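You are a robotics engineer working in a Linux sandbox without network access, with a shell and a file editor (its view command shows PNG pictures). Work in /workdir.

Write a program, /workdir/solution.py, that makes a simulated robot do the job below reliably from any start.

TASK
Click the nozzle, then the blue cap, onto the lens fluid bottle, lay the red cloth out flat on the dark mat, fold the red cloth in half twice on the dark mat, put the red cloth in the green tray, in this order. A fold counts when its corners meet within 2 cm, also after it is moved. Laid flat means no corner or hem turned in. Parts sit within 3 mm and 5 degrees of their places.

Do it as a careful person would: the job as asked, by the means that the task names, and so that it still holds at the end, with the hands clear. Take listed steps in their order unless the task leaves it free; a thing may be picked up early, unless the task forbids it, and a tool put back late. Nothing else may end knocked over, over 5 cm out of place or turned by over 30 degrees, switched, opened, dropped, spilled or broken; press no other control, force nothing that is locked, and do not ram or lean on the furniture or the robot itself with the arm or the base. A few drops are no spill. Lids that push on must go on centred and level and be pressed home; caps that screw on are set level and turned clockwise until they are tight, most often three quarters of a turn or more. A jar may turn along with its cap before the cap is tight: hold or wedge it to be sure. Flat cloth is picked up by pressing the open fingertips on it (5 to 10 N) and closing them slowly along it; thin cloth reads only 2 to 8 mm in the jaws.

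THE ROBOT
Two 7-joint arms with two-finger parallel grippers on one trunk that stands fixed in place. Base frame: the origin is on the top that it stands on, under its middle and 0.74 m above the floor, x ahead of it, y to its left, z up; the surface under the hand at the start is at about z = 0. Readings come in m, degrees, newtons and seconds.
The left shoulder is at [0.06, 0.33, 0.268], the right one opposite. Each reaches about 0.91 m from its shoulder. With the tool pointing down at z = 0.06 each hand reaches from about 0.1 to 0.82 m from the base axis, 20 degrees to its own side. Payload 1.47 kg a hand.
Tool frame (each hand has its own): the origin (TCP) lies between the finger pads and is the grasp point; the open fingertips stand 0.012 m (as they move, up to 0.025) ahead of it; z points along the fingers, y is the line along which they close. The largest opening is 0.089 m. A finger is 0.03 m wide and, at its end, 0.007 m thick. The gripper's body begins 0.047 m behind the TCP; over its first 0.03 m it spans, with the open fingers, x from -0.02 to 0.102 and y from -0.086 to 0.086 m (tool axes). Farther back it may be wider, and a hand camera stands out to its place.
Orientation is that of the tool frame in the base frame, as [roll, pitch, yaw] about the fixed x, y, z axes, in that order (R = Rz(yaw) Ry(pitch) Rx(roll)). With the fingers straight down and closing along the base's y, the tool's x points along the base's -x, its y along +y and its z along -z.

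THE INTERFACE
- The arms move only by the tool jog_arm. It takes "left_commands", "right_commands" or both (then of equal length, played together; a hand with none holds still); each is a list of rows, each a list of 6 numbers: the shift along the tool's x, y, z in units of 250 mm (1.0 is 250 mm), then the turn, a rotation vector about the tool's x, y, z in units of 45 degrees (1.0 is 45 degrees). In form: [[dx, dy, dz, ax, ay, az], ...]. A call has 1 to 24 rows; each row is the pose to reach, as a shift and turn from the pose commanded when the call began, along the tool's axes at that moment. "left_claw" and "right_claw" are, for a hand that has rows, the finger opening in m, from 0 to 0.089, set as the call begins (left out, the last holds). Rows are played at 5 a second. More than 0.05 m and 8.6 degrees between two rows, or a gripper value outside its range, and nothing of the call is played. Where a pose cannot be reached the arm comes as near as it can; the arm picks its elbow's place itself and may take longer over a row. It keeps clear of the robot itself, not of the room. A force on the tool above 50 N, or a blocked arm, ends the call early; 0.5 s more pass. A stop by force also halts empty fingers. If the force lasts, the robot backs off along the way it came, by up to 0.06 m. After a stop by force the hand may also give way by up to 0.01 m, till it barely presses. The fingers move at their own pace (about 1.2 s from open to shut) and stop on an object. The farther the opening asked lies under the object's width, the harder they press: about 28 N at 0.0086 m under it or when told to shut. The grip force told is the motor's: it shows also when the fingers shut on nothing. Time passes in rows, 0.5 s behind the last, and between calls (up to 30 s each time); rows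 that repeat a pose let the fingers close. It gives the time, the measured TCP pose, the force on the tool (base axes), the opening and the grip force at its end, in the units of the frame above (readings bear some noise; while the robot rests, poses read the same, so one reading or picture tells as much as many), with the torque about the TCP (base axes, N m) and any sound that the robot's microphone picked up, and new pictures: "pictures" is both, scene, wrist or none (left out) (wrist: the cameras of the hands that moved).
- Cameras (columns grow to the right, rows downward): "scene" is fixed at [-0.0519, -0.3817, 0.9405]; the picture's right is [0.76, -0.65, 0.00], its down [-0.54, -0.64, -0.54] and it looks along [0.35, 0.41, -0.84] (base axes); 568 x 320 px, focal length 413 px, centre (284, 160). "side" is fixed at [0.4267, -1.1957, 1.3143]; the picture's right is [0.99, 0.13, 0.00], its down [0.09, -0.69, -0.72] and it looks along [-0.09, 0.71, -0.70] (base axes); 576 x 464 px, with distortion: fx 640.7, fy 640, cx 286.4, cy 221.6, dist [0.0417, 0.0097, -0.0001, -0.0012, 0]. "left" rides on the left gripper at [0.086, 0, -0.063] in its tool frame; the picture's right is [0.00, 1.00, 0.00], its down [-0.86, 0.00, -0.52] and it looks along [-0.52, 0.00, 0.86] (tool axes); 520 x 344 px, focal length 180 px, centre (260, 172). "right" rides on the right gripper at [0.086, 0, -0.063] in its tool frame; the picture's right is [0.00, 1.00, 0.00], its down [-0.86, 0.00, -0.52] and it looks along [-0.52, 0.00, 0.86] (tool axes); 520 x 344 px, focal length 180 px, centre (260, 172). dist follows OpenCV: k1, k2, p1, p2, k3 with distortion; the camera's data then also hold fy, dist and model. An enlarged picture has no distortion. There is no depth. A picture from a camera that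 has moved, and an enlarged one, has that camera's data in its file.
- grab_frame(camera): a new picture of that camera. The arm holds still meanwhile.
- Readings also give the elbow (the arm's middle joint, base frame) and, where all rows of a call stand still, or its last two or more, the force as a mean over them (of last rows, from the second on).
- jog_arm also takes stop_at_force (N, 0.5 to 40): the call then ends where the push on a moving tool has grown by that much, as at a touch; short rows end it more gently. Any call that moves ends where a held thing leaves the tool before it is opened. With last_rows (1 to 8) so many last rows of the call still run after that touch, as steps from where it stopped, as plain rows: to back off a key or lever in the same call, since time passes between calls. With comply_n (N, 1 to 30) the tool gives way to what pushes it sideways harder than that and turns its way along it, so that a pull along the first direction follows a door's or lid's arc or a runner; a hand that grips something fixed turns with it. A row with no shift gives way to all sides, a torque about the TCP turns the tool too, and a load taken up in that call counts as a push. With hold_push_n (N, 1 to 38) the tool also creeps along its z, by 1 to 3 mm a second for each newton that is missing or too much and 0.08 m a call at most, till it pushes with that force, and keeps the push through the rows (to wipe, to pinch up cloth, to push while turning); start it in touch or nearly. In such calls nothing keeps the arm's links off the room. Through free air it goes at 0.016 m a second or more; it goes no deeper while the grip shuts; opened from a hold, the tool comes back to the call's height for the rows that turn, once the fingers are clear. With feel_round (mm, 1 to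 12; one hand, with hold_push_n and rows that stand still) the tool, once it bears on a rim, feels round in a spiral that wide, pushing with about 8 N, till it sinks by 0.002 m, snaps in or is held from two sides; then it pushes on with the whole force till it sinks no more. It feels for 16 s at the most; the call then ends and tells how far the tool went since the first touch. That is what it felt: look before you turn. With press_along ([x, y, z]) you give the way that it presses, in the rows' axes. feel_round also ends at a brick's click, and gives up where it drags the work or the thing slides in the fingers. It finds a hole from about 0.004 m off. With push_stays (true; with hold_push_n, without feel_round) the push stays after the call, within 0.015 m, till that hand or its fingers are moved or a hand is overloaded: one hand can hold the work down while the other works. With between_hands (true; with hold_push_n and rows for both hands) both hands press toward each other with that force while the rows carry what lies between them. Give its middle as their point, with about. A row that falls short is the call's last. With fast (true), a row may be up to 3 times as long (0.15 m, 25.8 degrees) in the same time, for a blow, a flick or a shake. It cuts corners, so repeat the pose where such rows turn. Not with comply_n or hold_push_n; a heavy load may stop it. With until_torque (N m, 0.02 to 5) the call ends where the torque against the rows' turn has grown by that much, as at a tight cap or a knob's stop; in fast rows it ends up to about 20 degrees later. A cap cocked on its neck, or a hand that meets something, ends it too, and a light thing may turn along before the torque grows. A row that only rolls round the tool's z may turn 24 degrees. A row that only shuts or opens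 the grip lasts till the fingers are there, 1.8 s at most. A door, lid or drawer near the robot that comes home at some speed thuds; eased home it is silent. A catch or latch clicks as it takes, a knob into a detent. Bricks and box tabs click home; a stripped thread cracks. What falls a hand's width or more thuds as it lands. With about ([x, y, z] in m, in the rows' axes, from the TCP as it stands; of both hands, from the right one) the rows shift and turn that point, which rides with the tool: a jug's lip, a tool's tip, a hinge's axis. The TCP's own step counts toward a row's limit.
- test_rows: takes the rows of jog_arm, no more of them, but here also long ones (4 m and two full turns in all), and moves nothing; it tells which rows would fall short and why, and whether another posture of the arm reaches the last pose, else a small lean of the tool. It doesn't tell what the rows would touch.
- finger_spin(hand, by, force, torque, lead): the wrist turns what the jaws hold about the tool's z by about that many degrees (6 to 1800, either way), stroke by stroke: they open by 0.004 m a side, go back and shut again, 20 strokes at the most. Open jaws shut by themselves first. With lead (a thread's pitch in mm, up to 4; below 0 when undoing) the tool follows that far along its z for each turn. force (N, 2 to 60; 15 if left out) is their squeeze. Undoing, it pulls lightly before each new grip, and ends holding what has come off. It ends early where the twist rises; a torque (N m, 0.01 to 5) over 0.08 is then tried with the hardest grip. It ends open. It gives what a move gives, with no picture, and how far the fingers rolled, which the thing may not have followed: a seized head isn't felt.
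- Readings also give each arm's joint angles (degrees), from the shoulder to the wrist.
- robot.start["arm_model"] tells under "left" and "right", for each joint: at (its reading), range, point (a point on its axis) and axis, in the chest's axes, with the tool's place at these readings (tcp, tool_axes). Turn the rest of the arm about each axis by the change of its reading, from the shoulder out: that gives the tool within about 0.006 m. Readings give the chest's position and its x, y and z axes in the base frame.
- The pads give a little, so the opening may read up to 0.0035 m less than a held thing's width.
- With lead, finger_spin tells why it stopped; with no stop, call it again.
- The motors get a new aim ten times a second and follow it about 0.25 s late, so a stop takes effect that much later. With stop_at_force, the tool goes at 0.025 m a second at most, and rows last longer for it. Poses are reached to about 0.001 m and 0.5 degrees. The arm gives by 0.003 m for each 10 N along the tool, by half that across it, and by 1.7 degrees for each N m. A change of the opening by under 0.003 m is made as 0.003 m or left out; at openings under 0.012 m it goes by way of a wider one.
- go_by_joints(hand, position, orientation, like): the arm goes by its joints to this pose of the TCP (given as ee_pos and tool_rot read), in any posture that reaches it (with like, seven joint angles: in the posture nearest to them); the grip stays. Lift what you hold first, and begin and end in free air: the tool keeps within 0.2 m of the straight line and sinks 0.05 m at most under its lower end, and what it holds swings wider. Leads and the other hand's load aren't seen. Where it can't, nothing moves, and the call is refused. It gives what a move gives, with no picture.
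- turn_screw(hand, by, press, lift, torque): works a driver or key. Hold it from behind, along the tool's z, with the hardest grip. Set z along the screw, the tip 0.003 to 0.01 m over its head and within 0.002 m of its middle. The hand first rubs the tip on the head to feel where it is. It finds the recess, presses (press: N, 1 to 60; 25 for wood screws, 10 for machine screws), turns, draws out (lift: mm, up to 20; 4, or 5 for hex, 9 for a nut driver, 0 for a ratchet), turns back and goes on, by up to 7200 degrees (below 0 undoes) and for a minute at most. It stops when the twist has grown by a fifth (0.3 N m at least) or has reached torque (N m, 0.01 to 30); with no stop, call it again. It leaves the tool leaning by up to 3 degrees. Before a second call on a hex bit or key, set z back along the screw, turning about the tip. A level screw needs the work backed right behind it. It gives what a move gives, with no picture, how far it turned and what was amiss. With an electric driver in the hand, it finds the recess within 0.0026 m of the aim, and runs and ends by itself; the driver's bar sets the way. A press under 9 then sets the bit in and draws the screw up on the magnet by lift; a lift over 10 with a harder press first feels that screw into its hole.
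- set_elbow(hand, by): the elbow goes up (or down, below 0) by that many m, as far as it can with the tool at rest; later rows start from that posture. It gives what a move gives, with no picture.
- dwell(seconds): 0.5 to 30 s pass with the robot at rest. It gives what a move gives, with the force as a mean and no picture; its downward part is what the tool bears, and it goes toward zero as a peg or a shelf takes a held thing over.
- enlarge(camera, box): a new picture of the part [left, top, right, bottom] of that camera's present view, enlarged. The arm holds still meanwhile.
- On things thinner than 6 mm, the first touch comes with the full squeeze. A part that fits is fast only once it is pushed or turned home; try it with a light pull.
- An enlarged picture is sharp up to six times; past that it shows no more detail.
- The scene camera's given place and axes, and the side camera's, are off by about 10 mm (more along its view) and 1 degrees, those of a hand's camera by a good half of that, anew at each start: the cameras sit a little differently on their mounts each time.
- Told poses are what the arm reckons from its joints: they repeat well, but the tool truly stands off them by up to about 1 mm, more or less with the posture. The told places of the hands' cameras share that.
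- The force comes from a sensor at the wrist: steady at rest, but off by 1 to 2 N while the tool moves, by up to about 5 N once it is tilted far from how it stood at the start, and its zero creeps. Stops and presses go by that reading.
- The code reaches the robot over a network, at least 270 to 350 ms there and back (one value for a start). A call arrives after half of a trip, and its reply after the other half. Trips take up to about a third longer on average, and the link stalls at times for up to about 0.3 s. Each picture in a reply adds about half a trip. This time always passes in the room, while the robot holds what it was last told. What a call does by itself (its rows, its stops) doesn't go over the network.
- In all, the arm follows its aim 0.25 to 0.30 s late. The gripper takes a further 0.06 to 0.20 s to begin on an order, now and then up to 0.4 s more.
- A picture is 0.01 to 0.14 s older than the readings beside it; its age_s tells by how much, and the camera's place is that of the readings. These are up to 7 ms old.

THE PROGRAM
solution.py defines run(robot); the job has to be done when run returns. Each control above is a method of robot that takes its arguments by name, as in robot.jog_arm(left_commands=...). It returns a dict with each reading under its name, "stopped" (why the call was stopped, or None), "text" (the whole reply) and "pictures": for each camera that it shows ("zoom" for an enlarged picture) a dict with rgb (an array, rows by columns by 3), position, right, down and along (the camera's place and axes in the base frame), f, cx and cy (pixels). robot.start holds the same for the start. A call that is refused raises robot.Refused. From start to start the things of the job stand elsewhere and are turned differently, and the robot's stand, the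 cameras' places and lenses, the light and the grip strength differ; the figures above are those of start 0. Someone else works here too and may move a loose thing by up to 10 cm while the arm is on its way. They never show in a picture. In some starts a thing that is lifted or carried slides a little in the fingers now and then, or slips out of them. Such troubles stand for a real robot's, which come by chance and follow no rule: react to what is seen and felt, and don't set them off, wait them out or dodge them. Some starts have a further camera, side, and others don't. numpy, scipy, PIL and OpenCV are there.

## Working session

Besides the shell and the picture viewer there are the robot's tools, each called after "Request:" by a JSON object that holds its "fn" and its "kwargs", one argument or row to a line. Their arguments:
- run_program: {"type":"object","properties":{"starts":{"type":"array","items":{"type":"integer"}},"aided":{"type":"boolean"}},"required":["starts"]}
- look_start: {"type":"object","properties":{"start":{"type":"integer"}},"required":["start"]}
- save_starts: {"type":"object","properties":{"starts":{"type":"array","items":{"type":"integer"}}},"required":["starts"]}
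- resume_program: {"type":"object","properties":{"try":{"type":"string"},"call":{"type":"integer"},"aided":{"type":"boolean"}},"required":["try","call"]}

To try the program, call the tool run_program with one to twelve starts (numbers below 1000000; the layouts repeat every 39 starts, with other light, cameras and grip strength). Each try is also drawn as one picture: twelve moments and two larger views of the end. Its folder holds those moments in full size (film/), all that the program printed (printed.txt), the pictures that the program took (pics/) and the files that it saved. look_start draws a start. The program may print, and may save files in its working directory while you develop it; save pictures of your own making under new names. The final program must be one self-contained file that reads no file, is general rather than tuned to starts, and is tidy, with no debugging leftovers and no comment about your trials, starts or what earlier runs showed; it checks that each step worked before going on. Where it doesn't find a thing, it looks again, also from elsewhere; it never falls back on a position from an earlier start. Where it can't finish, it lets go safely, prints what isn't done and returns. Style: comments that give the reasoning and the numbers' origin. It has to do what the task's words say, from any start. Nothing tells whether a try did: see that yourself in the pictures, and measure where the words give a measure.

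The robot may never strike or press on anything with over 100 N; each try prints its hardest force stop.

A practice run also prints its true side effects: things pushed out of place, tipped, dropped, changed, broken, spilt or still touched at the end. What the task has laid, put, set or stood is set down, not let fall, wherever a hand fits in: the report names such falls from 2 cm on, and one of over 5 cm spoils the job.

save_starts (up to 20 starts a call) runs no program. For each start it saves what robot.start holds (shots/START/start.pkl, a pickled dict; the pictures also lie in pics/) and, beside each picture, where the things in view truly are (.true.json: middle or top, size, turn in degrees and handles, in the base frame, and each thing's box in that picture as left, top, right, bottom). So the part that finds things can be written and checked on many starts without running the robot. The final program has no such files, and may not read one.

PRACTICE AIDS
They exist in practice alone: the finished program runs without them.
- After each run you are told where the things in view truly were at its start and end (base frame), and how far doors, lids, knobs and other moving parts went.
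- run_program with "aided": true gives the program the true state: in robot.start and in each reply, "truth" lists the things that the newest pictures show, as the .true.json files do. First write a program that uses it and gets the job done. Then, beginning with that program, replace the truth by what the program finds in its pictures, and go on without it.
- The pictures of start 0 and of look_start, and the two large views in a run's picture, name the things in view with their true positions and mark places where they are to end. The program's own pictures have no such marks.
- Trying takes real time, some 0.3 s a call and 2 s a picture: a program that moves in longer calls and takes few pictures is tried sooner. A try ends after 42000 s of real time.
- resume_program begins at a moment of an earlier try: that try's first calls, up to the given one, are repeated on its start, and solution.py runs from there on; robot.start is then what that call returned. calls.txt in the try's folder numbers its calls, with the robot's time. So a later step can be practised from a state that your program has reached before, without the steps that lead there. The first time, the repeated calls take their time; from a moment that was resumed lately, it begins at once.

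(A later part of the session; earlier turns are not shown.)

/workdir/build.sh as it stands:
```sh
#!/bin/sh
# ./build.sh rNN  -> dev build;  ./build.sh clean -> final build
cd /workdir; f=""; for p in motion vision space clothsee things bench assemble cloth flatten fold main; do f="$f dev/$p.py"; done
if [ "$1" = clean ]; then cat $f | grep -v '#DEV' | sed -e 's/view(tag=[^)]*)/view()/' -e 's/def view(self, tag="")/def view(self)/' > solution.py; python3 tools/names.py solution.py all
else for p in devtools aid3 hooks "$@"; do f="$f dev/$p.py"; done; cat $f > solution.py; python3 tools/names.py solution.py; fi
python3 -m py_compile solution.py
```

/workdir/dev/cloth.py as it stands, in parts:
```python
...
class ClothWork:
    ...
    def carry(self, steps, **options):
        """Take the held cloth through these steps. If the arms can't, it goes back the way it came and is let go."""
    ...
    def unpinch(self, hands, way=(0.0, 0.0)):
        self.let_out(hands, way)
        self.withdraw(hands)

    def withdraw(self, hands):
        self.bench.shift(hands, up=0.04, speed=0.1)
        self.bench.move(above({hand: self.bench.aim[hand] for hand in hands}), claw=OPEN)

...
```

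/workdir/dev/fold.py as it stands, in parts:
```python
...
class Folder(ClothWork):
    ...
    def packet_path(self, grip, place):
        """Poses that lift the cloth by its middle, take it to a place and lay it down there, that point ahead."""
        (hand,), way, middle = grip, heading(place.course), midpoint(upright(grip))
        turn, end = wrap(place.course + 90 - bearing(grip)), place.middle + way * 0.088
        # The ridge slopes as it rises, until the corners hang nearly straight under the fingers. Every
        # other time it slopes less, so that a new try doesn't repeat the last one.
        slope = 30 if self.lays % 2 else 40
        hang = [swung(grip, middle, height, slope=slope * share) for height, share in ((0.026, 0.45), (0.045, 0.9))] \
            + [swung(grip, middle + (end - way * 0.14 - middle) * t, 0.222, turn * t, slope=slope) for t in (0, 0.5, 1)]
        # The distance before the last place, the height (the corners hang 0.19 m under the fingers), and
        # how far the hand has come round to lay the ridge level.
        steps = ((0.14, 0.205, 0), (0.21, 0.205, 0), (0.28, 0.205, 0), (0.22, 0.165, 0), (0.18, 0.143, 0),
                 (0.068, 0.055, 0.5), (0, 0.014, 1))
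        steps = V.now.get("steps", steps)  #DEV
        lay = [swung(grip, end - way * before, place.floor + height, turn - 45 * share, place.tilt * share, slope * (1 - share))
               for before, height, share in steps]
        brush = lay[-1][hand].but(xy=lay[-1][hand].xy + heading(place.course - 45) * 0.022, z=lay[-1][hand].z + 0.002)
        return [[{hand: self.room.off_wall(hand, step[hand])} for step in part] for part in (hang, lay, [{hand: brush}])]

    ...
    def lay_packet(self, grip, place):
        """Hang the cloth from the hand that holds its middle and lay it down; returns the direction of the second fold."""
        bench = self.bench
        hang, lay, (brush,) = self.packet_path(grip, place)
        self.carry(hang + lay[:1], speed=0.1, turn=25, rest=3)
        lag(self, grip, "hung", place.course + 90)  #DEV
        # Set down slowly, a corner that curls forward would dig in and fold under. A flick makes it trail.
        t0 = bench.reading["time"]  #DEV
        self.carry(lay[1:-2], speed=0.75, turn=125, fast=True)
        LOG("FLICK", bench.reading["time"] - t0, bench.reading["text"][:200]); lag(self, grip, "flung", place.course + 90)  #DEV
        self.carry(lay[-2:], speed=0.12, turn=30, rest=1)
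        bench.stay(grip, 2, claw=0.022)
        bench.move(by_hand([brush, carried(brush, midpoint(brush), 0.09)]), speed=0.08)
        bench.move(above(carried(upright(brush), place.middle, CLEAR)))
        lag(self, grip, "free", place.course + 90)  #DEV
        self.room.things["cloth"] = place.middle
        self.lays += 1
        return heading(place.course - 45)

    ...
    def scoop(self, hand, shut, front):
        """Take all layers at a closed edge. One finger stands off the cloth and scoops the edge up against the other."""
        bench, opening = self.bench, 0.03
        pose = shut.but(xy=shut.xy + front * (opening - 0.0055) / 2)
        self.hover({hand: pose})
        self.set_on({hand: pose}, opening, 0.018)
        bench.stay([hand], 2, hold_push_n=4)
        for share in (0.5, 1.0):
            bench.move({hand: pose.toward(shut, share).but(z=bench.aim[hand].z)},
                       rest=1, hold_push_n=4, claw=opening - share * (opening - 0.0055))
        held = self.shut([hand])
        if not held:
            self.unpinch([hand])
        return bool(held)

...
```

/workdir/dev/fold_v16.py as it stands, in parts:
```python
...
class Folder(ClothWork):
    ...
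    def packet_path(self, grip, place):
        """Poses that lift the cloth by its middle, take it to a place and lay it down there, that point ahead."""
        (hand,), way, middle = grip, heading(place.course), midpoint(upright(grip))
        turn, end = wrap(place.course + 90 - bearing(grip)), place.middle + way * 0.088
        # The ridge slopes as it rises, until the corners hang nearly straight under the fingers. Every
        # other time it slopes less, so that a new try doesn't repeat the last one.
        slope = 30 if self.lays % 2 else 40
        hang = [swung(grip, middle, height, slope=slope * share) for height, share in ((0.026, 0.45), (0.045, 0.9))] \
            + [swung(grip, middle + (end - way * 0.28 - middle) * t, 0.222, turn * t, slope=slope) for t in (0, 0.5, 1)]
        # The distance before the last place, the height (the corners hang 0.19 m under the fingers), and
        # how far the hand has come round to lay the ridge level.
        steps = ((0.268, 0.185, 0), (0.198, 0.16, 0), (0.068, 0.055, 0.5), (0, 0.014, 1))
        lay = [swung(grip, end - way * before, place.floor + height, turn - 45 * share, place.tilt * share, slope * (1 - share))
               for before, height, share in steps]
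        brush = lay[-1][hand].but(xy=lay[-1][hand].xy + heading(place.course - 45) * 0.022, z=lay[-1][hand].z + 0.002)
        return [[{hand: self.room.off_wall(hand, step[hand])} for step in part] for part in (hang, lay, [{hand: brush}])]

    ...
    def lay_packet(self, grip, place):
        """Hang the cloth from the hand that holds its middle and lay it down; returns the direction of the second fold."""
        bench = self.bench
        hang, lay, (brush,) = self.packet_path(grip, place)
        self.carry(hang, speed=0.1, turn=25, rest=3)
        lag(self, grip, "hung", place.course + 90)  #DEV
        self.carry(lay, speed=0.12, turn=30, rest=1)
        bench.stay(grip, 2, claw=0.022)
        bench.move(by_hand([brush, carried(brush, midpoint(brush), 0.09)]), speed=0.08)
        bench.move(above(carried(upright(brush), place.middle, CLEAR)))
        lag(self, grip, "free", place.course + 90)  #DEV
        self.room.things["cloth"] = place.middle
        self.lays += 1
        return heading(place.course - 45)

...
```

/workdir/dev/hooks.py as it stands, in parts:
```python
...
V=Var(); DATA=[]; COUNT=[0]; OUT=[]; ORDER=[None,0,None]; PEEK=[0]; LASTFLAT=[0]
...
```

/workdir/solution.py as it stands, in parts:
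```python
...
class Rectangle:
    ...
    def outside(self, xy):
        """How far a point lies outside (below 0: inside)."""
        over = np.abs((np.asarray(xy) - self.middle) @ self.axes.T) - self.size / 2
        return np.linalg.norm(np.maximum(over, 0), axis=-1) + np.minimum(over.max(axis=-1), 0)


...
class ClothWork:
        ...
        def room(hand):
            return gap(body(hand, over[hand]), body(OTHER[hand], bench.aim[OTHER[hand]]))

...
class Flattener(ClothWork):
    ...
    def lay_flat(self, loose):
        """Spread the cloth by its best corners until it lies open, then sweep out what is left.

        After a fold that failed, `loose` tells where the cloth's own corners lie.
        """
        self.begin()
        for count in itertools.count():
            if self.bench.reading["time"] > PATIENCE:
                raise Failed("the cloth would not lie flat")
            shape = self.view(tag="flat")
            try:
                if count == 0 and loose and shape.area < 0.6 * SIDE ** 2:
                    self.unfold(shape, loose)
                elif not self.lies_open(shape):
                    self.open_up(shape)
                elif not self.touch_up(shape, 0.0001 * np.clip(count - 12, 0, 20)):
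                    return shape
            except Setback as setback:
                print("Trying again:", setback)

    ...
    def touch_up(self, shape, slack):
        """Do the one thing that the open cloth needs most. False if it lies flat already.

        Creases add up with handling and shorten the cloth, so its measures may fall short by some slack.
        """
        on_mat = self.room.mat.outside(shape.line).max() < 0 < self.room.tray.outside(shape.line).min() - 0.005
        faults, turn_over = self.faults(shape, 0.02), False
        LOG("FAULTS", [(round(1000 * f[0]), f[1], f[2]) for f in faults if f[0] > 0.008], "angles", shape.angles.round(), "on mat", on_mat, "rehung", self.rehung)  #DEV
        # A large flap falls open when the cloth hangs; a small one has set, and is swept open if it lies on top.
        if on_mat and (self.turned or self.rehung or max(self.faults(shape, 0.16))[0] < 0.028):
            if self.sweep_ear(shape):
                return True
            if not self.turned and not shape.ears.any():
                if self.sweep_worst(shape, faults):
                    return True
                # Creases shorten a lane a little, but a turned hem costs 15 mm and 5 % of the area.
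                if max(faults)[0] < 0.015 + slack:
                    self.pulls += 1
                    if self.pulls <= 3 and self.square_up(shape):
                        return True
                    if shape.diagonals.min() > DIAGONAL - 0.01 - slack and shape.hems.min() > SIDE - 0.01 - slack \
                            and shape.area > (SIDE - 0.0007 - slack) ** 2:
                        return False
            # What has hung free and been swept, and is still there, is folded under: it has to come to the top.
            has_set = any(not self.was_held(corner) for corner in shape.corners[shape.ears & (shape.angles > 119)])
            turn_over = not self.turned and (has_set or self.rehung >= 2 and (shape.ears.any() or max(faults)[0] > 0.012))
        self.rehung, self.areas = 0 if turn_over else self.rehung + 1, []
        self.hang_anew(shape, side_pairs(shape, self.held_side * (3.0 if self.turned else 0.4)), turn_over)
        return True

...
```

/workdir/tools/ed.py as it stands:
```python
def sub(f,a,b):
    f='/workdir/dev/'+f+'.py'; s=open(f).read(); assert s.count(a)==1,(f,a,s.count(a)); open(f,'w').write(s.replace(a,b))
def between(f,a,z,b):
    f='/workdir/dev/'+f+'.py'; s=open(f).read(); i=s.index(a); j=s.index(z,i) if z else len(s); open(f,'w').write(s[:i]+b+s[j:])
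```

```bash
cd /workdir; cp dev/fold.py dev/fold_v17_swing.py; cat > /tmp/e1.py <<'EOF'
exec(open('/workdir/tools/ed.py').read())
sub('fold', "(end - way * 0.14 - middle)", "(end - way * 0.28 - middle)")
sub('fold', """        steps = ((0.14, 0.205, 0), (0.21, 0.205, 0), (0.28, 0.205, 0), (0.22, 0.165, 0), (0.18, 0.143, 0),
                 (0.068, 0.055, 0.5), (0, 0.014, 1))
        steps = V.now.get("steps", steps)  #DEV
""", """        steps = ((0.268, 0.185, 0), (0.198, 0.16, 0), (0.068, 0.055, 0.5), (0, 0.014, 1))
""")
sub('fold', "self.carry(hang + lay[:1], speed=0.1, turn=25, rest=3)", "self.carry(hang, speed=0.1, turn=25, rest=3)")
s=open('/workdir/dev/fold.py').read()
a=s.index("        # Set down slowly, a corner that curls"); z=s.index("        self.carry(lay[-2:], speed=0.12, turn=30, rest=1)\n")
s=s[:a]+"        self.carry(lay, speed=0.12, turn=30, rest=1)\n"+s[z+len("        self.carry(lay[-2:], speed=0.12, turn=30, rest=1)\n"):]
open('/workdir/dev/fold.py','w').write(s)
sub('fold', """        if not held:
            self.unpinch([hand])
""", """        if not held:
            self.withdraw([hand])
""")
EOF
python3 /tmp/e1.py; diff dev/fold_v16.py dev/fold.py; cat dev/clothsee.py; cat dev/hooks.py
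```

```text
156c156
<         for place, grip in itertools.product(places, grips):
---
>         for (rank, place), grip in itertools.product(enumerate(places), grips):
163c163,164
<             options.append((room, grip, place))
---
>             options.append((room - 0.004 * rank / len(places), room, grip, place))
>             # The balls that stand for the hand are some millimetres too large, which the narrow tray has to make use of.
166c167
<         room, grip, place = max(options, key=lambda option: option[0])
---
>         _, room, grip, place = max(options, key=lambda option: option[0])
207a209,212
>         # The outer finger, 30 mm wide, stands up to 47 mm from the grip. On the tray's rim it would push the tray away.
>         finger = xy + front * 0.047 + np.outer((-0.015, 0.015), left_of(front))
>         if self.room.tray.outside(xy) < 0 < self.room.tray.outside(finger).max() + 0.004:
>             return front
228c233
<             self.unpinch([hand])
---
>             self.withdraw([hand])
282,283c287,288
<         """Put the packet in the tray, and lay it anew until it lies there with its corners together."""
<         for count in range(6):
---
>         """Put the packet in the tray. If it has slipped on the way, it is laid anew."""
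>         for count in range(5):
288c293
<             if self.room.tray.outside(shape.line).max() < 0.005 and shape.is_packet(0.0005 + 0.0013 * count):
---
>             if self.room.tray.outside(shape.line).max() < 0.005 and shape.is_packet(min(0.004 + 0.003 * count, 0.01)):

SIDE = 0.29     # the cloth is a square of this side as it lies,
TAUT = 0.296    # and of this with its ripples pulled out
DIAGONAL = SIDE * np.sqrt(2)


class Tip:
    """A point where the cloth's outline turns outward sharply."""

    def __init__(self, shape, index):
        line, count = shape.line, len(shape.line)
        self.index = index
        fits = []
        for way in (1, -1):
            arm = line[(index + way * np.arange(3, 15)) % count]
            middle = arm.mean(axis=0)
            axis = np.linalg.svd(arm - middle)[2][0]
            fits.append((middle, axis * np.sign(axis @ (arm[-1] - arm[0]))))
        (p, a), (q, b) = fits
        self.arms = (a, b)
        self.angle = float(np.degrees(np.arccos(np.clip(a @ b, -1, 1))))
        self.inward = unit(a + b + 0.01 * left_of(a - b))
        self.xy = line[index]
        apex = p + a * np.linalg.lstsq(np.c_[a, -b], q - p, rcond=None)[0][0]
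        if dist(apex, self.xy) < 0.005:
            self.xy = apex
        # The odds of a true corner lying flat fall with the sheen and with the angle's distance from
        # a right one (a logistic fit on tips whose kind was known).
        odds = np.exp(-2.7 - min(abs(self.angle - 88), 40) / 19) / (self.sheen(shape) + 0.005)
        self.chance = odds / (1 + odds)
        self.square = 72 < self.angle < 108 and self.chance > 0.3
        self.turned_in = 0.0    # how much of each hem is folded away, if this is a dog-eared corner

    def sheen(self, shape):
        """How pale the rim is near the tip: a fold shines where it turns down, a hem doesn't."""
        near = (self.index + np.arange(-14, 15)) % len(shape.line)
        inward = np.array([unit(left_of(shape.line[(k + 2) % len(shape.line)] - shape.line[k - 2])) for k in near])
        # Cuts across the outline, from 4 mm outside to 10 mm inside.
        rgb = shape.plan.sample(shape.line[near, None] + np.linspace(-0.004, 0.01, 15)[:, None] * inward[:, None]) + 1
        pale = rgb[..., 1:].mean(axis=-1)
        rim = pale[:, 3:10].max(axis=1) - np.maximum(pale[:, 0], pale[:, -3:].mean(axis=1))
        body = (pale / rgb[..., 0])[:, 7:]
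        return np.maximum(rim, 0).mean() / np.median(rgb[:, -4:, 0]) + np.clip(body - np.percentile(body, 20), 0, 1).mean()


class Shape:
    """The cloth as one picture shows it from above."""

    def __init__(self, plan, mask):
        self.plan, self.mask = plan, mask
        self.area = mask.sum() * plan.step ** 2
        self.middle = plan.place(np.argwhere(mask).mean(axis=0)[::-1])
        raw = ndimage.gaussian_filter1d(plan.place(outline(mask)), 1.2, axis=0, mode="wrap")
        if cv2.contourArea(raw.astype(np.float32), oriented=True) < 0:
            raw = raw[::-1]
        raw = np.vstack([raw, raw[:1]])
        run = np.r_[0, np.cumsum(np.linalg.norm(np.diff(raw, axis=0), axis=1))]
        # The outline runs counterclockwise with a point every 2 mm.
        self.line = np.stack([np.interp(np.arange(0, run[-1], 0.002), run, raw[:, k]) for k in (0, 1)], axis=1)
        ahead, behind = np.roll(self.line, -7, axis=0) - self.line, self.line - np.roll(self.line, 7, axis=0)
        turn = np.degrees(np.arctan2(behind[:, 0] * ahead[:, 1] - behind[:, 1] * ahead[:, 0],
                                     np.sum(behind * ahead, axis=1)))
        peaks = (turn > 35) & (turn == ndimage.maximum_filter1d(turn, 15, mode="wrap"))
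        self.tips = [Tip(self, index) for index in np.flatnonzero(peaks)]
        self.whole = not (cv2.dilate(mask.astype(np.uint8), disc(4)) & ~plan.seen).any()
        self.corners = self.fit_corners()
        self.sides = np.linalg.norm(np.roll(self.corners, -1, axis=0) - self.corners, axis=1)
        self.missing = np.array([-self.depth(corner) for corner in self.corners])
        # A dog-ear cuts 10 mm or more off its corner and blunts it to about 128 degrees; wavy hems alone stay under 116.
        self.angles = np.array([self.corner_angle(corner) for corner in self.corners])
        self.ears = (self.angles > 116) & (self.missing > 0.008)
        self.outermost = self.line[np.argmax(self.line @ (self.corners - self.middle).T, axis=0)]
        self.diagonals = np.linalg.norm(self.outermost[:2] - self.outermost[2:], axis=1)
        self.hems = np.linalg.norm(np.roll(self.outermost, -1, axis=0) - self.outermost, axis=1)
        self.box = np.sort(Rectangle.around(self.line).size)
        # Whether the cloth lies folded: here only if it is, roughly, a strip.
        self.layered = 0.11 < self.box[0] < 0.19 and 0.25 < self.box[1] < 0.33 and self.area > 0.8 * self.box.prod()

    def fit_corners(self):
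        """Counterclockwise corners of the four straight lines that follow the outline best."""
        box = Rectangle.around(self.line).corners()
        corners = box
        for _ in range(2):
            along = np.roll(corners, -1, axis=0) - corners
            length = np.maximum(np.linalg.norm(along, axis=1), 1e-6)
            offset = self.line[:, None] - corners
            share = np.sum(offset * along, axis=2) / length ** 2
            away = np.abs(offset[..., 0] * along[:, 1] - offset[..., 1] * along[:, 0]) / length
            fits = []
            for side in range(4):
                points = self.line[(away.argmin(axis=1) == side) & (np.abs(share[:, side] - 0.5) < 0.4)]
                if len(points) < 10:
                    return box
                fits.append(cv2.fitLine((points * 1000).astype(np.float32), cv2.DIST_HUBER, 1.0, 0.01, 0.01)[:, 0])
            corners = np.array([(a[2:] + a[:2] * np.linalg.lstsq(np.c_[a[:2], -b[:2]], b[2:] - a[2:], rcond=None)[0][0])
                                for a, b in zip(np.roll(fits, 1, axis=0), fits)], float) / 1000
            if np.abs(corners - box).max() > 0.05:
                return box
        return corners

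    def corner_angle(self, corner):
        """The sharpest angle that the outline makes near a corner, over 24 mm to either side."""
        ahead, behind = np.roll(self.line, -12, axis=0) - self.line, np.roll(self.line, 12, axis=0) - self.line
        angles = np.degrees(np.arctan2(ahead[:, 0] * behind[:, 1] - ahead[:, 1] * behind[:, 0], np.sum(ahead * behind, axis=1)))
        away = np.linalg.norm(self.line - corner, axis=1)
        return float(np.min(angles[away < away.min() + 0.03] % 360))

    def corner_tip(self, k):
        """A corner of the open cloth as a tip; one that is turned in is put where it should be."""
        tip = Tip(self, np.argmin(np.linalg.norm(self.line - self.corners[k], axis=1)))
        tip.k = "c%d" % k  #DEV
        if not tip.square or self.ears[k]:
            tip.angle, tip.square, tip.chance = 90.0, True, min(tip.chance, 0.3)
            tip.arms = tuple(unit(self.corners[(k + step) % 4] - self.corners[k]) for step in (1, -1))
        if self.ears[k]:
            tip.xy, tip.turned_in = self.corners[k], min(self.missing[k] * np.sqrt(2), 0.045)
        return tip

    def is_strip(self):
        """Whether the cloth is folded once, neatly. Corners 2 cm apart make the strip 1 cm wider or longer."""
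        return 0.143 < self.box[0] < 0.1575 and 0.282 < self.box[1] < 0.3105

    def is_packet(self, slack):
        """Whether the cloth is folded twice, neatly.

        A layer that is off sticks out and leaves a corner of the box around the packet bare: by about
        11 mm when the cloth's corners are 2 cm apart.
        """
        bare = -min(map(self.depth, Rectangle.around(self.line).corners()))
        return 0.1455 - slack < self.box[0] and self.box[1] < 0.158 + slack and bare < 0.0075 + slack

    def follow(self, tip, way):
        """Indices of the outline's points from a tip on, counterclockwise (way 1) or clockwise (-1)."""
        return (tip.index + way * np.arange(150)) % len(self.line)

    def straight_run(self, tip, way):
        """How far from a tip the outline stays within 8 mm of a straight line."""
        points = self.line[self.follow(tip, way)] - tip.xy
        bent = (k for k in range(10, 150) if np.abs(points[:k] @ left_of(unit(points[k]))).max() > 0.008)
        return float(np.linalg.norm(points[next(bent, -1)]))

    def lane(self, side, share):
        """The ends of a line right across the cloth, from the opposite side to a place along this one."""
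        a, b, c, d = np.roll(self.corners, -side, axis=0)
        return d + (c - d) * share, a + (b - a) * share

    def side_middle(self, side):
        """The middle of a side's own length. What the side falls short by lies in its ripples."""
        a, b = np.roll(self.outermost, -side, axis=0)[:2]
        way = unit(b - a)
        ripples = [self.roughness(end + left_of(way) * 0.012 + unit(other - end) * 0.012, (a + b) / 2 + left_of(way) * 0.012) ** 2
                   for end, other in ((a, b), (b, a))]
        return (a + b) / 2 + way * max(TAUT - dist(a, b), 0) / 2 * (ripples[1] - ripples[0]) / (sum(ripples) + 1e-6)

    def middle_line(self, side):
        """The ends of the line that halves the cloth, from the opposite side to this one."""
        start, end = self.side_middle(side + 2), self.side_middle(side)
        return [start + unit(end - start) * run for run in self.span(start, end)]

    def span(self, start, end):
        """How far from `start` toward `end` the cloth begins and ends, in a band 4 mm wide."""
        way, offsets = unit(end - start), self.line - start
        runs = (offsets @ way)[np.abs(offsets @ left_of(way)) < 0.002]
        return (runs.min(), runs.max()) if len(runs) else (0.0, 0.0)

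    def roughness(self, start, end):
        """How much the cloth's shading varies along a line; ridges and loose hems raise it."""
        light = np.log(self.plan.sample(np.linspace(start, end, 30)[None])[0, :, 0] + 5)
        return float(np.abs(np.diff(ndimage.gaussian_filter1d(light, 1))).sum())

    def depth(self, xy):
        """How far inside the outline a point lies (below 0: outside)."""
        return cv2.pointPolygonTest((self.line * 1000).astype(np.float32), tuple(np.asarray(xy) * 1000.0), True) / 1000


def find_cloth(picture, mat, around, reach, step=0.001, z=0.002):
    """The largest red patch near a place, or None. Other clothes lie left of the mat and don't count."""
    plan = Plan(picture, np.asarray(around) - reach, np.asarray(around) + reach, step, z)
    rgb = cv2.GaussianBlur(plan.rgb, (0, 0), 0.7)
    red = redness(rgb) * plan.seen
    patches = blobs(cv2.morphologyEx((red > 0.2).astype(np.uint8), cv2.MORPH_OPEN, disc(2)))
    core = next((patch for patch in itertools.islice(patches, 3)
                 if np.all(plan.place(np.argwhere(patch).mean(axis=0)[::-1]) < mat.middle + 0.28)), None)
    if core is None or core.sum() * step ** 2 < 0.004:
        return None
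    mask = red > 0.5 * np.median(red[core])
    # Where the cloth slopes away from the camera it shines pale pink, while the table is yellowish.
    r, g, b = np.moveaxis(rgb, -1, 0)
    pink = (r - g - np.abs(g - b) > 0.06 * r) & (g > 1.2 * np.median(g[core])) & plan.seen
    mask |= pink & (ndimage.distance_transform_edt(~mask) * step < 0.008)
    mask = cv2.morphologyEx(mask.astype(np.uint8), cv2.MORPH_CLOSE, disc(2))
    return Shape(plan, ndimage.binary_fill_holes(next(m for m in blobs(mask) if (m & core).any())))
# dev hooks (work with and without truth)
class Var:
    def __init__(s): s.rng=np.random.default_rng(0); s.now={}; s.k={}
    def pick(s,name,opts):
        v=opts[int(s.rng.integers(len(opts)))]; s.now[name]=v; LOG('PICK',name,v); return v
    def turn(s,name,opts):
        k=s.k[name]=s.k.get(name,s.seed)+1; s.now[name]=opts[k%len(opts)]; LOG('PICK',name,s.now[name]); OUT.append('<%s>'%'ABCDEFGH'[k%len(opts)]); return s.now[name]
V=Var(); DATA=[]; COUNT=[0]; OUT=[]; ORDER=[None,0,None]; PEEK=[0]; LASTFLAT=[0]
def spread_of(C): return max(dist(a,b) for a in C for b in C)
def aided(b): return 'red cloth' in b.robot.truth
def skip_assembly(b):
    V.seed=SEEDS.get(variant(b.robot),variant(b.robot)); V.rng=np.random.default_rng(variant(b.robot)); LOG('VARIANT',variant(b.robot))
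    if ASSEMBLE or not aided(b): return False
    b.room.things['bottle']=np.array(b.robot.truth['lens fluid bottle']['centre'][:2]); return True
def again(b): return aided(b) and b.reading['time']<AGAIN_UNTIL
def finish(b): pickle.dump(DATA,open('data.pkl','wb')); print(*OUT,'t%.0f'%b.reading['time'])
def result(w,sh,tag):
    if tag=='flat': OUT.append('| flat%d'%(COUNT[0]-LASTFLAT[0])); LOG('STAGE flat'); return
    LASTFLAT[0]=COUNT[0]; ok=sh.is_strip() if tag in('strip','again') else sh.is_packet(0); sp=-1
    if aided(w.bench): D=sorted(dist(sh.C[i],sh.C[j]) for i in range(4) for j in range(i)); sp=1000*(D[1] if tag in('strip','again') else D[-1])
    LOG('STAGE',tag,'spread %.0f'%sp,ok,'box',(sh.box*1000).round(1),'miss %.1f'%(1000*sh.missing.max())); OUT.append('%s%.0f%s'%(tag[0].upper(),sp,'' if ok else '!'))
def label(w,sh,pic,hand,tag):
    b=w.bench; COUNT[0]+=1; t=b.robot.truth.get('red cloth') or dict(own_corners=np.zeros((4,3)),lies_open=0,top_z=0); C=np.array(t['own_corners'])
    for tip in sh.tips:
        d=np.linalg.norm(C[:,:2]-tip.xy,axis=1); tip.k=int(np.argmin(d)) if d.min()<0.011 else None
    LOG('LOOK',COUNT[0],tag,'call',b.robot.n,'t',b.reading['time'],'area %.3f'%(sh.area/SIDE**2),'open',t['lies_open'],'top',t['top_z'],'sides',(sh.sides*1000).round(),'miss',(sh.missing*1000).round(),'d',[round(dist(C[i],C[j])*1000) for i,j in ((0,1),(1,2),(2,3),(3,0),(0,2),(1,3))],[(tp.k,round(tp.angle)) for tp in sh.tips],'hems',(sh.hems*1000).round())
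    DATA.append(dict(tag=tag,n=COUNT[0],pic=pic.data,mount=b.mounts[hand],truth=t,mid=sh.middle))
    im=np.ascontiguousarray(np.clip(sh.plan.rgb,0,255).astype(np.uint8)[::-1,:,::-1]); w=V; w.im=im; w.plan=sh.plan; w.name=f'v_{COUNT[0]:02d}{tag}.jpg'; sh.C=C
    for q in C: x,y=sh.plan.cell(q[:2]).astype(int); cv2.circle(im,(x,len(im)-1-y),3,(0,255,255),-1)
    cv2.putText(im,'%.2f'%(t['lies_open'] or sh.area/.296**2),(420,40),0,1.1,(255,255,255),2); cv2.imwrite(w.name,im)
    if tag=='flat' and b.reading['time']>UNTIL: raise Failed('time')
def mark(w,pts,note=''):
    w=V
    for p in pts: x,y=w.plan.cell(p).astype(int); cv2.circle(w.im,(x,len(w.im)-1-y),8,(255,255,0),2)
    cv2.putText(w.im,note,(10,505),0,1.1,(255,255,255),2); cv2.imwrite(w.name,w.im)
def sort_corners(w,sh,poses):
    if not aided(w.bench): return
    u=heading(bearing(poses)); e=-left_of(u); C=sh.C[:,:2]-midpoint(poses)
    if len(poses)==2: ORDER[0]=ORDER[2]=sorted(range(4),key=lambda k:(C[k]@u<0,C[k]@e<0)); ORDER[1]=1   # frontL backL frontR backR
    else: bottom=(ORDER[2][0],ORDER[2][2]); ORDER[0]=sorted(range(4),key=lambda k:(C[k]@e<0,(k not in bottom)==(C[k]@e>0))); ORDER[1]=2
    LOG('OFF before',ORDER[1],'e',(C[ORDER[0]]@e*1000).round().astype(int).tolist(),'u',(C[ORDER[0]]@u*1000).round().astype(int).tolist())
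def offsets(w,tag,way):
    b=w.bench
    if not aided(b): return
    b.note(b.robot.grab_frame(camera='scene')); t=b.robot.truth['red cloth']; C=np.array(t['own_corners'])[ORDER[0]]; P=C[:,:2]-(b.aim['right'].xy if tag[0]=='c' else midpoint(b.aim))
    sp=spread_of(C) if ORDER[1]==2 else max(dist(C[0],C[1]),dist(C[2],C[3]))
    LOG('OFF',tag,ORDER[1],'e',(P@way*1000).round().astype(int).tolist(),'u',(P@left_of(way)*1000).round().astype(int).tolist(),'z',(C[:,2]*1000).round().astype(int).tolist(),'top',t['top_z'],'spread',round(sp*1000))
def peek(w,tag,hand='right'):
    b=w.bench
    if not aided(b): return
    pic=b.picture(hand); pose=b.measured(hand)
    box=pose.p+np.array(list(itertools.product((0.015,),(-0.055,0.055),(-0.012,0.075))))@pose.R.T
    z=b.close_up(hand,pic,box,0); PEEK[0]+=1; cv2.imwrite(f'p_{PEEK[0]:03d}_{tag}.jpg',z.rgb[:,:,::-1])
    DATA.append(dict(tag='peek_'+tag,n=PEEK[0],pic=z.data,mount=b.mounts[hand],truth=b.robot.truth['red cloth'],pose=(pose.p,pose.R)))
SEEDS={}; ASSEMBLE=False; AGAIN_UNTIL=0; UNTIL=1e9

LAYS={'A':((0.235,0.165,0),(0.225,0.135,0),(0.16,0.115,0),(0.065,0.03,1),(0.022,0.003,1)),
      'B':((0.235,0.165,1),(0.225,0.13,1),(0.16,0.11,1),(0.065,0.03,1),(0.022,0.003,1)),
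      'C':((0.235,0.165,1.6),(0.225,0.125,1.6),(0.16,0.105,1.6),(0.065,0.03,1.35),(0.022,0.003,1)),
      'D':((0.26,0.165,1),(0.25,0.128,1),(0.15,0.118,1),(0.065,0.03,1),(0.022,0.003,1)),
      'E':((0.235,0.165,0),(0.225,0.135,0),(0.16,0.12,0),(0.145,0.11,1.6),(0.065,0.03,1.35),(0.022,0.003,1))}
TRIALS=''; V.now['lay']='B'
def lay_variant(th):
    L=LAYS['A' if th<0.01 else V.now['lay']]; return [(a,h+th*(k>=len(L)-2),t) for k,(a,h,t) in enumerate(L)]
def trial_lays(fo,poses,ridge,end,th,tilt,hang0):
    b=fo.bench
    if not (TRIALS and aided(b) and ORDER[1]==2): return hang0
    way=heading(ridge-90); keep=V.now['lay']; fo.carry(hang0,speed=0.1,turn=25,rest=2); k=V.seed%len(TRIALS)
    for name in TRIALS[k:]+TRIALS[:k]:
        V.now['lay']=name; hang,lay,brush=fo.fold_path(poses,ridge,end,th,tilt); room=fo.path_room(lay)
        if room<0 or not b.can_go(by_hand(lay)): LOG('LAY',name,'no room %.3f'%room); continue
        fo.carry(lay[:1],speed=0.1,turn=25,rest=3); offsets(fo,'h'+name,way); fo.carry(lay[1:],speed=0.12,turn=30,rest=1); offsets(fo,'l'+name,way)
        fo.carry([carried(hang[-1],end-way*0.05,0.11),carried(hang[-1],end-way*0.08,0.20),hang[-1]],speed=0.12,turn=30,rest=2)
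    V.now['lay']=keep; return hang0[-1:]
def probe_data(fo,shape,depths):
    b=fo.bench
    for corner in fo.loose:
        d=unit(corner-shape.middle); k=int(np.argmin(np.linalg.norm(shape.corners-corner,axis=1)))
        e,u=unit(shape.corners[k]-shape.corners[k-1]),unit(shape.corners[k]-shape.corners[(k+1)%4]); d=unit(e+u)
        near=shape.line[np.linalg.norm(shape.line-corner,axis=1)<0.06]; tip=np.linalg.solve(np.array([e,u]),[(near@e).max(),(near@u).max()])
        C=sorted(shape.C,key=lambda q:dist(q[:2],tip))[:4//len(fo.loose)]
        opts=[]
        for hand,flip in itertools.product(HANDS,(90,-90)):
            P=[by_fingertips(hand,tip-d*(c/1414-0.007),azimuth(d)+flip) for c in depths]
            opts.append((min(min(fo.grip_room({hand:p}) for p in P),0.01)-10*strain({hand:P[0]}),hand,P))
        room,hand,P=max(opts,key=lambda o:o[0])
        if room<-0.003: LOG('PROBE no room'); continue
        fo.hover({hand:P[0]}); b.move({hand:P[0].but(z=0.045)},claw=0.0,rest=3); out=[]
        for c,p in zip(depths,P):
            b.move({hand:p.but(z=0.04)},speed=0.08,rest=1); b.touch(hand,p); r=[c]
            for F in (0,3,8):
                b.stay([hand],4,**(dict(hold_push_n=F) if F else {})); r+=[float(round(b.measured(hand).z*1000,1)),float(round(b.force(hand)[2],1))]
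            out.append(tuple(r)); b.shift([hand],up=0.016,speed=0.08)
        LOG('PROBE',hand,'lean',P[0].lean.round(),'in',[(round(1000*(tip-q[:2])@e),round(1000*(tip-q[:2])@u)) for q in C],'z',out); fo.withdraw([hand])
def redo(b): return False
def corners(b): b.note(b.robot.grab_frame(camera='scene')); return np.array(b.robot.truth['red cloth']['own_corners'])[ORDER[0]]
RELAYS=2; FORCE=False
def lag(fo,grip,tag,line):
    b=fo.bench; hand,=grip
    if not aided(b): return
    C=corners(b); D=(C-C.mean(axis=0))*1000; f=lambda v:' '.join('%3.0f'%x for x in v); u=D[:,:2]@heading(line); tip=b.aim[hand].p+FINGERTIP*b.aim[hand].R[:,2]; o=1000*(C.mean(axis=0)-tip)
    LOG('ST %-6s way %s | u %s | z %s | OI %3.0f FB %3.0f %3.0f | ptp %2.0f spread %2.0f | at %3.0f %3.0f w %.0f'%(tag,f(D[:,:2]@heading(line-90)),f(u),f(D[:,2]),u[0]+u[3],u[1]-u[2],u[0]-u[3],np.ptp(u),1000*spread_of(C),o[:2]@heading(line),o[2],b.opening(hand)*1e4))
def trials(fo,shape,front): return shape,front
```

```bash
cd /workdir; cat > /tmp/e2.py <<'EOF'
exec(open('/workdir/tools/ed.py').read())
sub('flatten', "np.clip(count - 12, 0, 20)", "np.clip(count - 8, 0, 20)")
sub('flatten', "on_mat = self.room.mat.outside(shape.line).max() < 0 < self.room.tray.outside(shape.line).min() - 0.005",
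 "on_mat = self.room.mat.outside(shape.line).max() < 0.002 + 2 * slack and self.room.tray.outside(shape.line).min() > 0.005")
EOF
python3 /tmp/e2.py; ./build.sh clean; cp solution.py clean_v1.py; wc -l solution.py; cat dev/space.py; cat tools/dry5.py
```

```text
2353 solution.py


def body(hand, pose):
    """Balls (x, y, z, radius) that cover the arm at this pose, with its elbow up.

    The hand's sizes are those told for the gripper and its camera; upper arm (0.298 m) and forearm
    (0.351 m) come from the arm model.
    """
    R, shoulder = pose.R, SHOULDER[hand]
    own = np.array([[0, 0, 0.005, 0.025], [0, 0.055, -0.055, 0.032], [0, -0.055, -0.055, 0.032],
                    [0.075, 0.025, -0.075, 0.035], [0.075, -0.025, -0.075, 0.035],
                    [0, 0, -0.09, 0.05], [0, 0, -0.14, 0.05], [0, 0, -0.19, 0.05], [0, 0, -0.25, 0.055]])
    flange = pose.p - 0.247 * R[:, 2] - shoulder
    wrist = flange - 0.076 * unit(flange - R[:, 2] * (flange @ R[:, 2]))
    span = np.linalg.norm(wrist)
    along = (0.298 ** 2 - 0.351 ** 2 + span ** 2) / (2 * span)
    up = unit(np.array([0, 0, span ** 2]) - wrist * wrist[2])
    elbow = wrist / span * along + up * np.sqrt(max(0.298 ** 2 - along ** 2, 0))
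    links = np.vstack([np.linspace(wrist, elbow, 7), np.linspace(elbow, 0 * elbow, 6)[1:]]) + shoulder
    # The links are 0.12 m thick, and the robot keeps 0.04 m more away from its shoulders.
    radii = np.r_[np.full(6, 0.06), np.linspace(0.06, 0.10, 6)]
    return np.vstack([np.c_[pose.p + own[:, :3] @ R.T, own[:, 3]], np.c_[links, radii]])


def gap(balls, others):
    between = np.linalg.norm(balls[:, None, :3] - others[None, :, :3], axis=2)
    return float((between - balls[:, None, 3] - others[None, :, 3]).min())


def post(xy, height, radius):
    return np.array([[xy[0], xy[1], z, radius] for z in np.arange(0, height + 0.001, radius)])


class Room:
    """What is known of the table: the mat, the tray and the places of the small things."""

    def __init__(self):
        self.mat = self.tray = None
        self.things = {}
        self.ridge = 0.0022     # what a ridge of one layer of cloth reads in the jaws, until the first fold tells

    def rim(self):
        """Balls that cover the tray's rim."""
        corners = self.tray.corners()
        points = np.linspace(corners, np.roll(corners, 1, axis=0), 12).reshape(-1, 2)
        return np.c_[points, np.full((len(points), 2), TRAY_HEIGHT / 2)]

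    def before_wall(self, balls):
        """A wall stands 10 cm behind the mat, and further right a window sill juts out to 6 cm."""
        free = np.where(balls[:, 1] - balls[:, 3] < self.mat.middle[1] - 0.1, 0.055, 0.085)
        return float((self.mat.middle[0] + self.mat.size[0] / 2 + free - balls[:, 0] - balls[:, 3]).min())

    def off_wall(self, hand, pose):
        """The pose, leant back about the fingertips as far as the arm's reach and the wall ask for."""
        for lean in range(0, 36, 3):
            leant = within_reach(hand, pose.but(lean=pose.lean + (lean, 0)))
            leant = leant.but(xy=pose.xy - FINGERTIP * (leant.R - pose.R)[:2, 2])
            if self.before_wall(body(hand, leant)) > 0.003:
                break
        return leant

    def arm_room(self, hand, pose):
        """How far, in m, an arm at this pose is from the ends of its joints, the wall and the robot's posts."""
        own = body(hand, pose)
        return min(0.645 - stretch(hand, pose), stretch(hand, pose) - 0.138,
                   (168 - abs(pose.yaw - arm_azimuth(hand, pose.xy))) / 1000, self.before_wall(own),
                   gap(own[:9], np.vstack([post((0, 0), 0.3, 0.035), post(SHOULDER[hand], 0.27, 0.065)])))

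    def margin(self, poses):
        """The least room, in m, that hands at work on the cloth have at these poses; below 0 they can't be there."""
        balls = {hand: body(hand, pose) for hand, pose in poses.items()}
        room = [gap(*balls.values())] if len(balls) == 2 else []
        for hand, pose in poses.items():
            room += [self.arm_room(hand, pose), arm_radius(hand, pose.xy) - 0.15,
                     gap(balls[hand], post(self.things["bottle"], 0.08, 0.026)) - 0.01]
            if pose.z < 0.055:
                room += [abs(self.tray.outside(pose.xy)) - 0.025, gap(balls[hand][1:9], self.rim())]
        return min(room)
import sys
exec(open('/workdir/tools/dry.py').read().split("if __name__")[0])
for st in (0,1,2,7,8,9,10,14,15,16,18,24,26,13):
    b=Dry(st); fo=Folder(b); out.clear(); t0=time.time(); row=[]; V=g['V']; V.now.update(slope=40,nod=0)
    ridge,end=fo.strip_places()[0]
    grip,p=fo.plan_packet([{'left':astride('left',end,ridge-90)}],fo.places_on_mat()); xy=p.middle+heading(p.course)*0.088
    for h,V.now['slope'],V.now['nod'] in [('left',28,0),('left',40,30),('right',40,0)]:
        try: fo.plan_packet([{h:b.room.off_wall(h,astride(h,xy,p.course-45+t))} for t in (90,-90)],fo.places_on_mat())
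        except Setback as e: row.append('NO')
    print(st,*[re.sub(r'PACKET|Place\(middle=array|floor.*|\s+|room|course|tilt',' ',l) +'|' for l in out if l.startswith('PACKET')],*row,'%.1fs'%(time.time()-t0))
```

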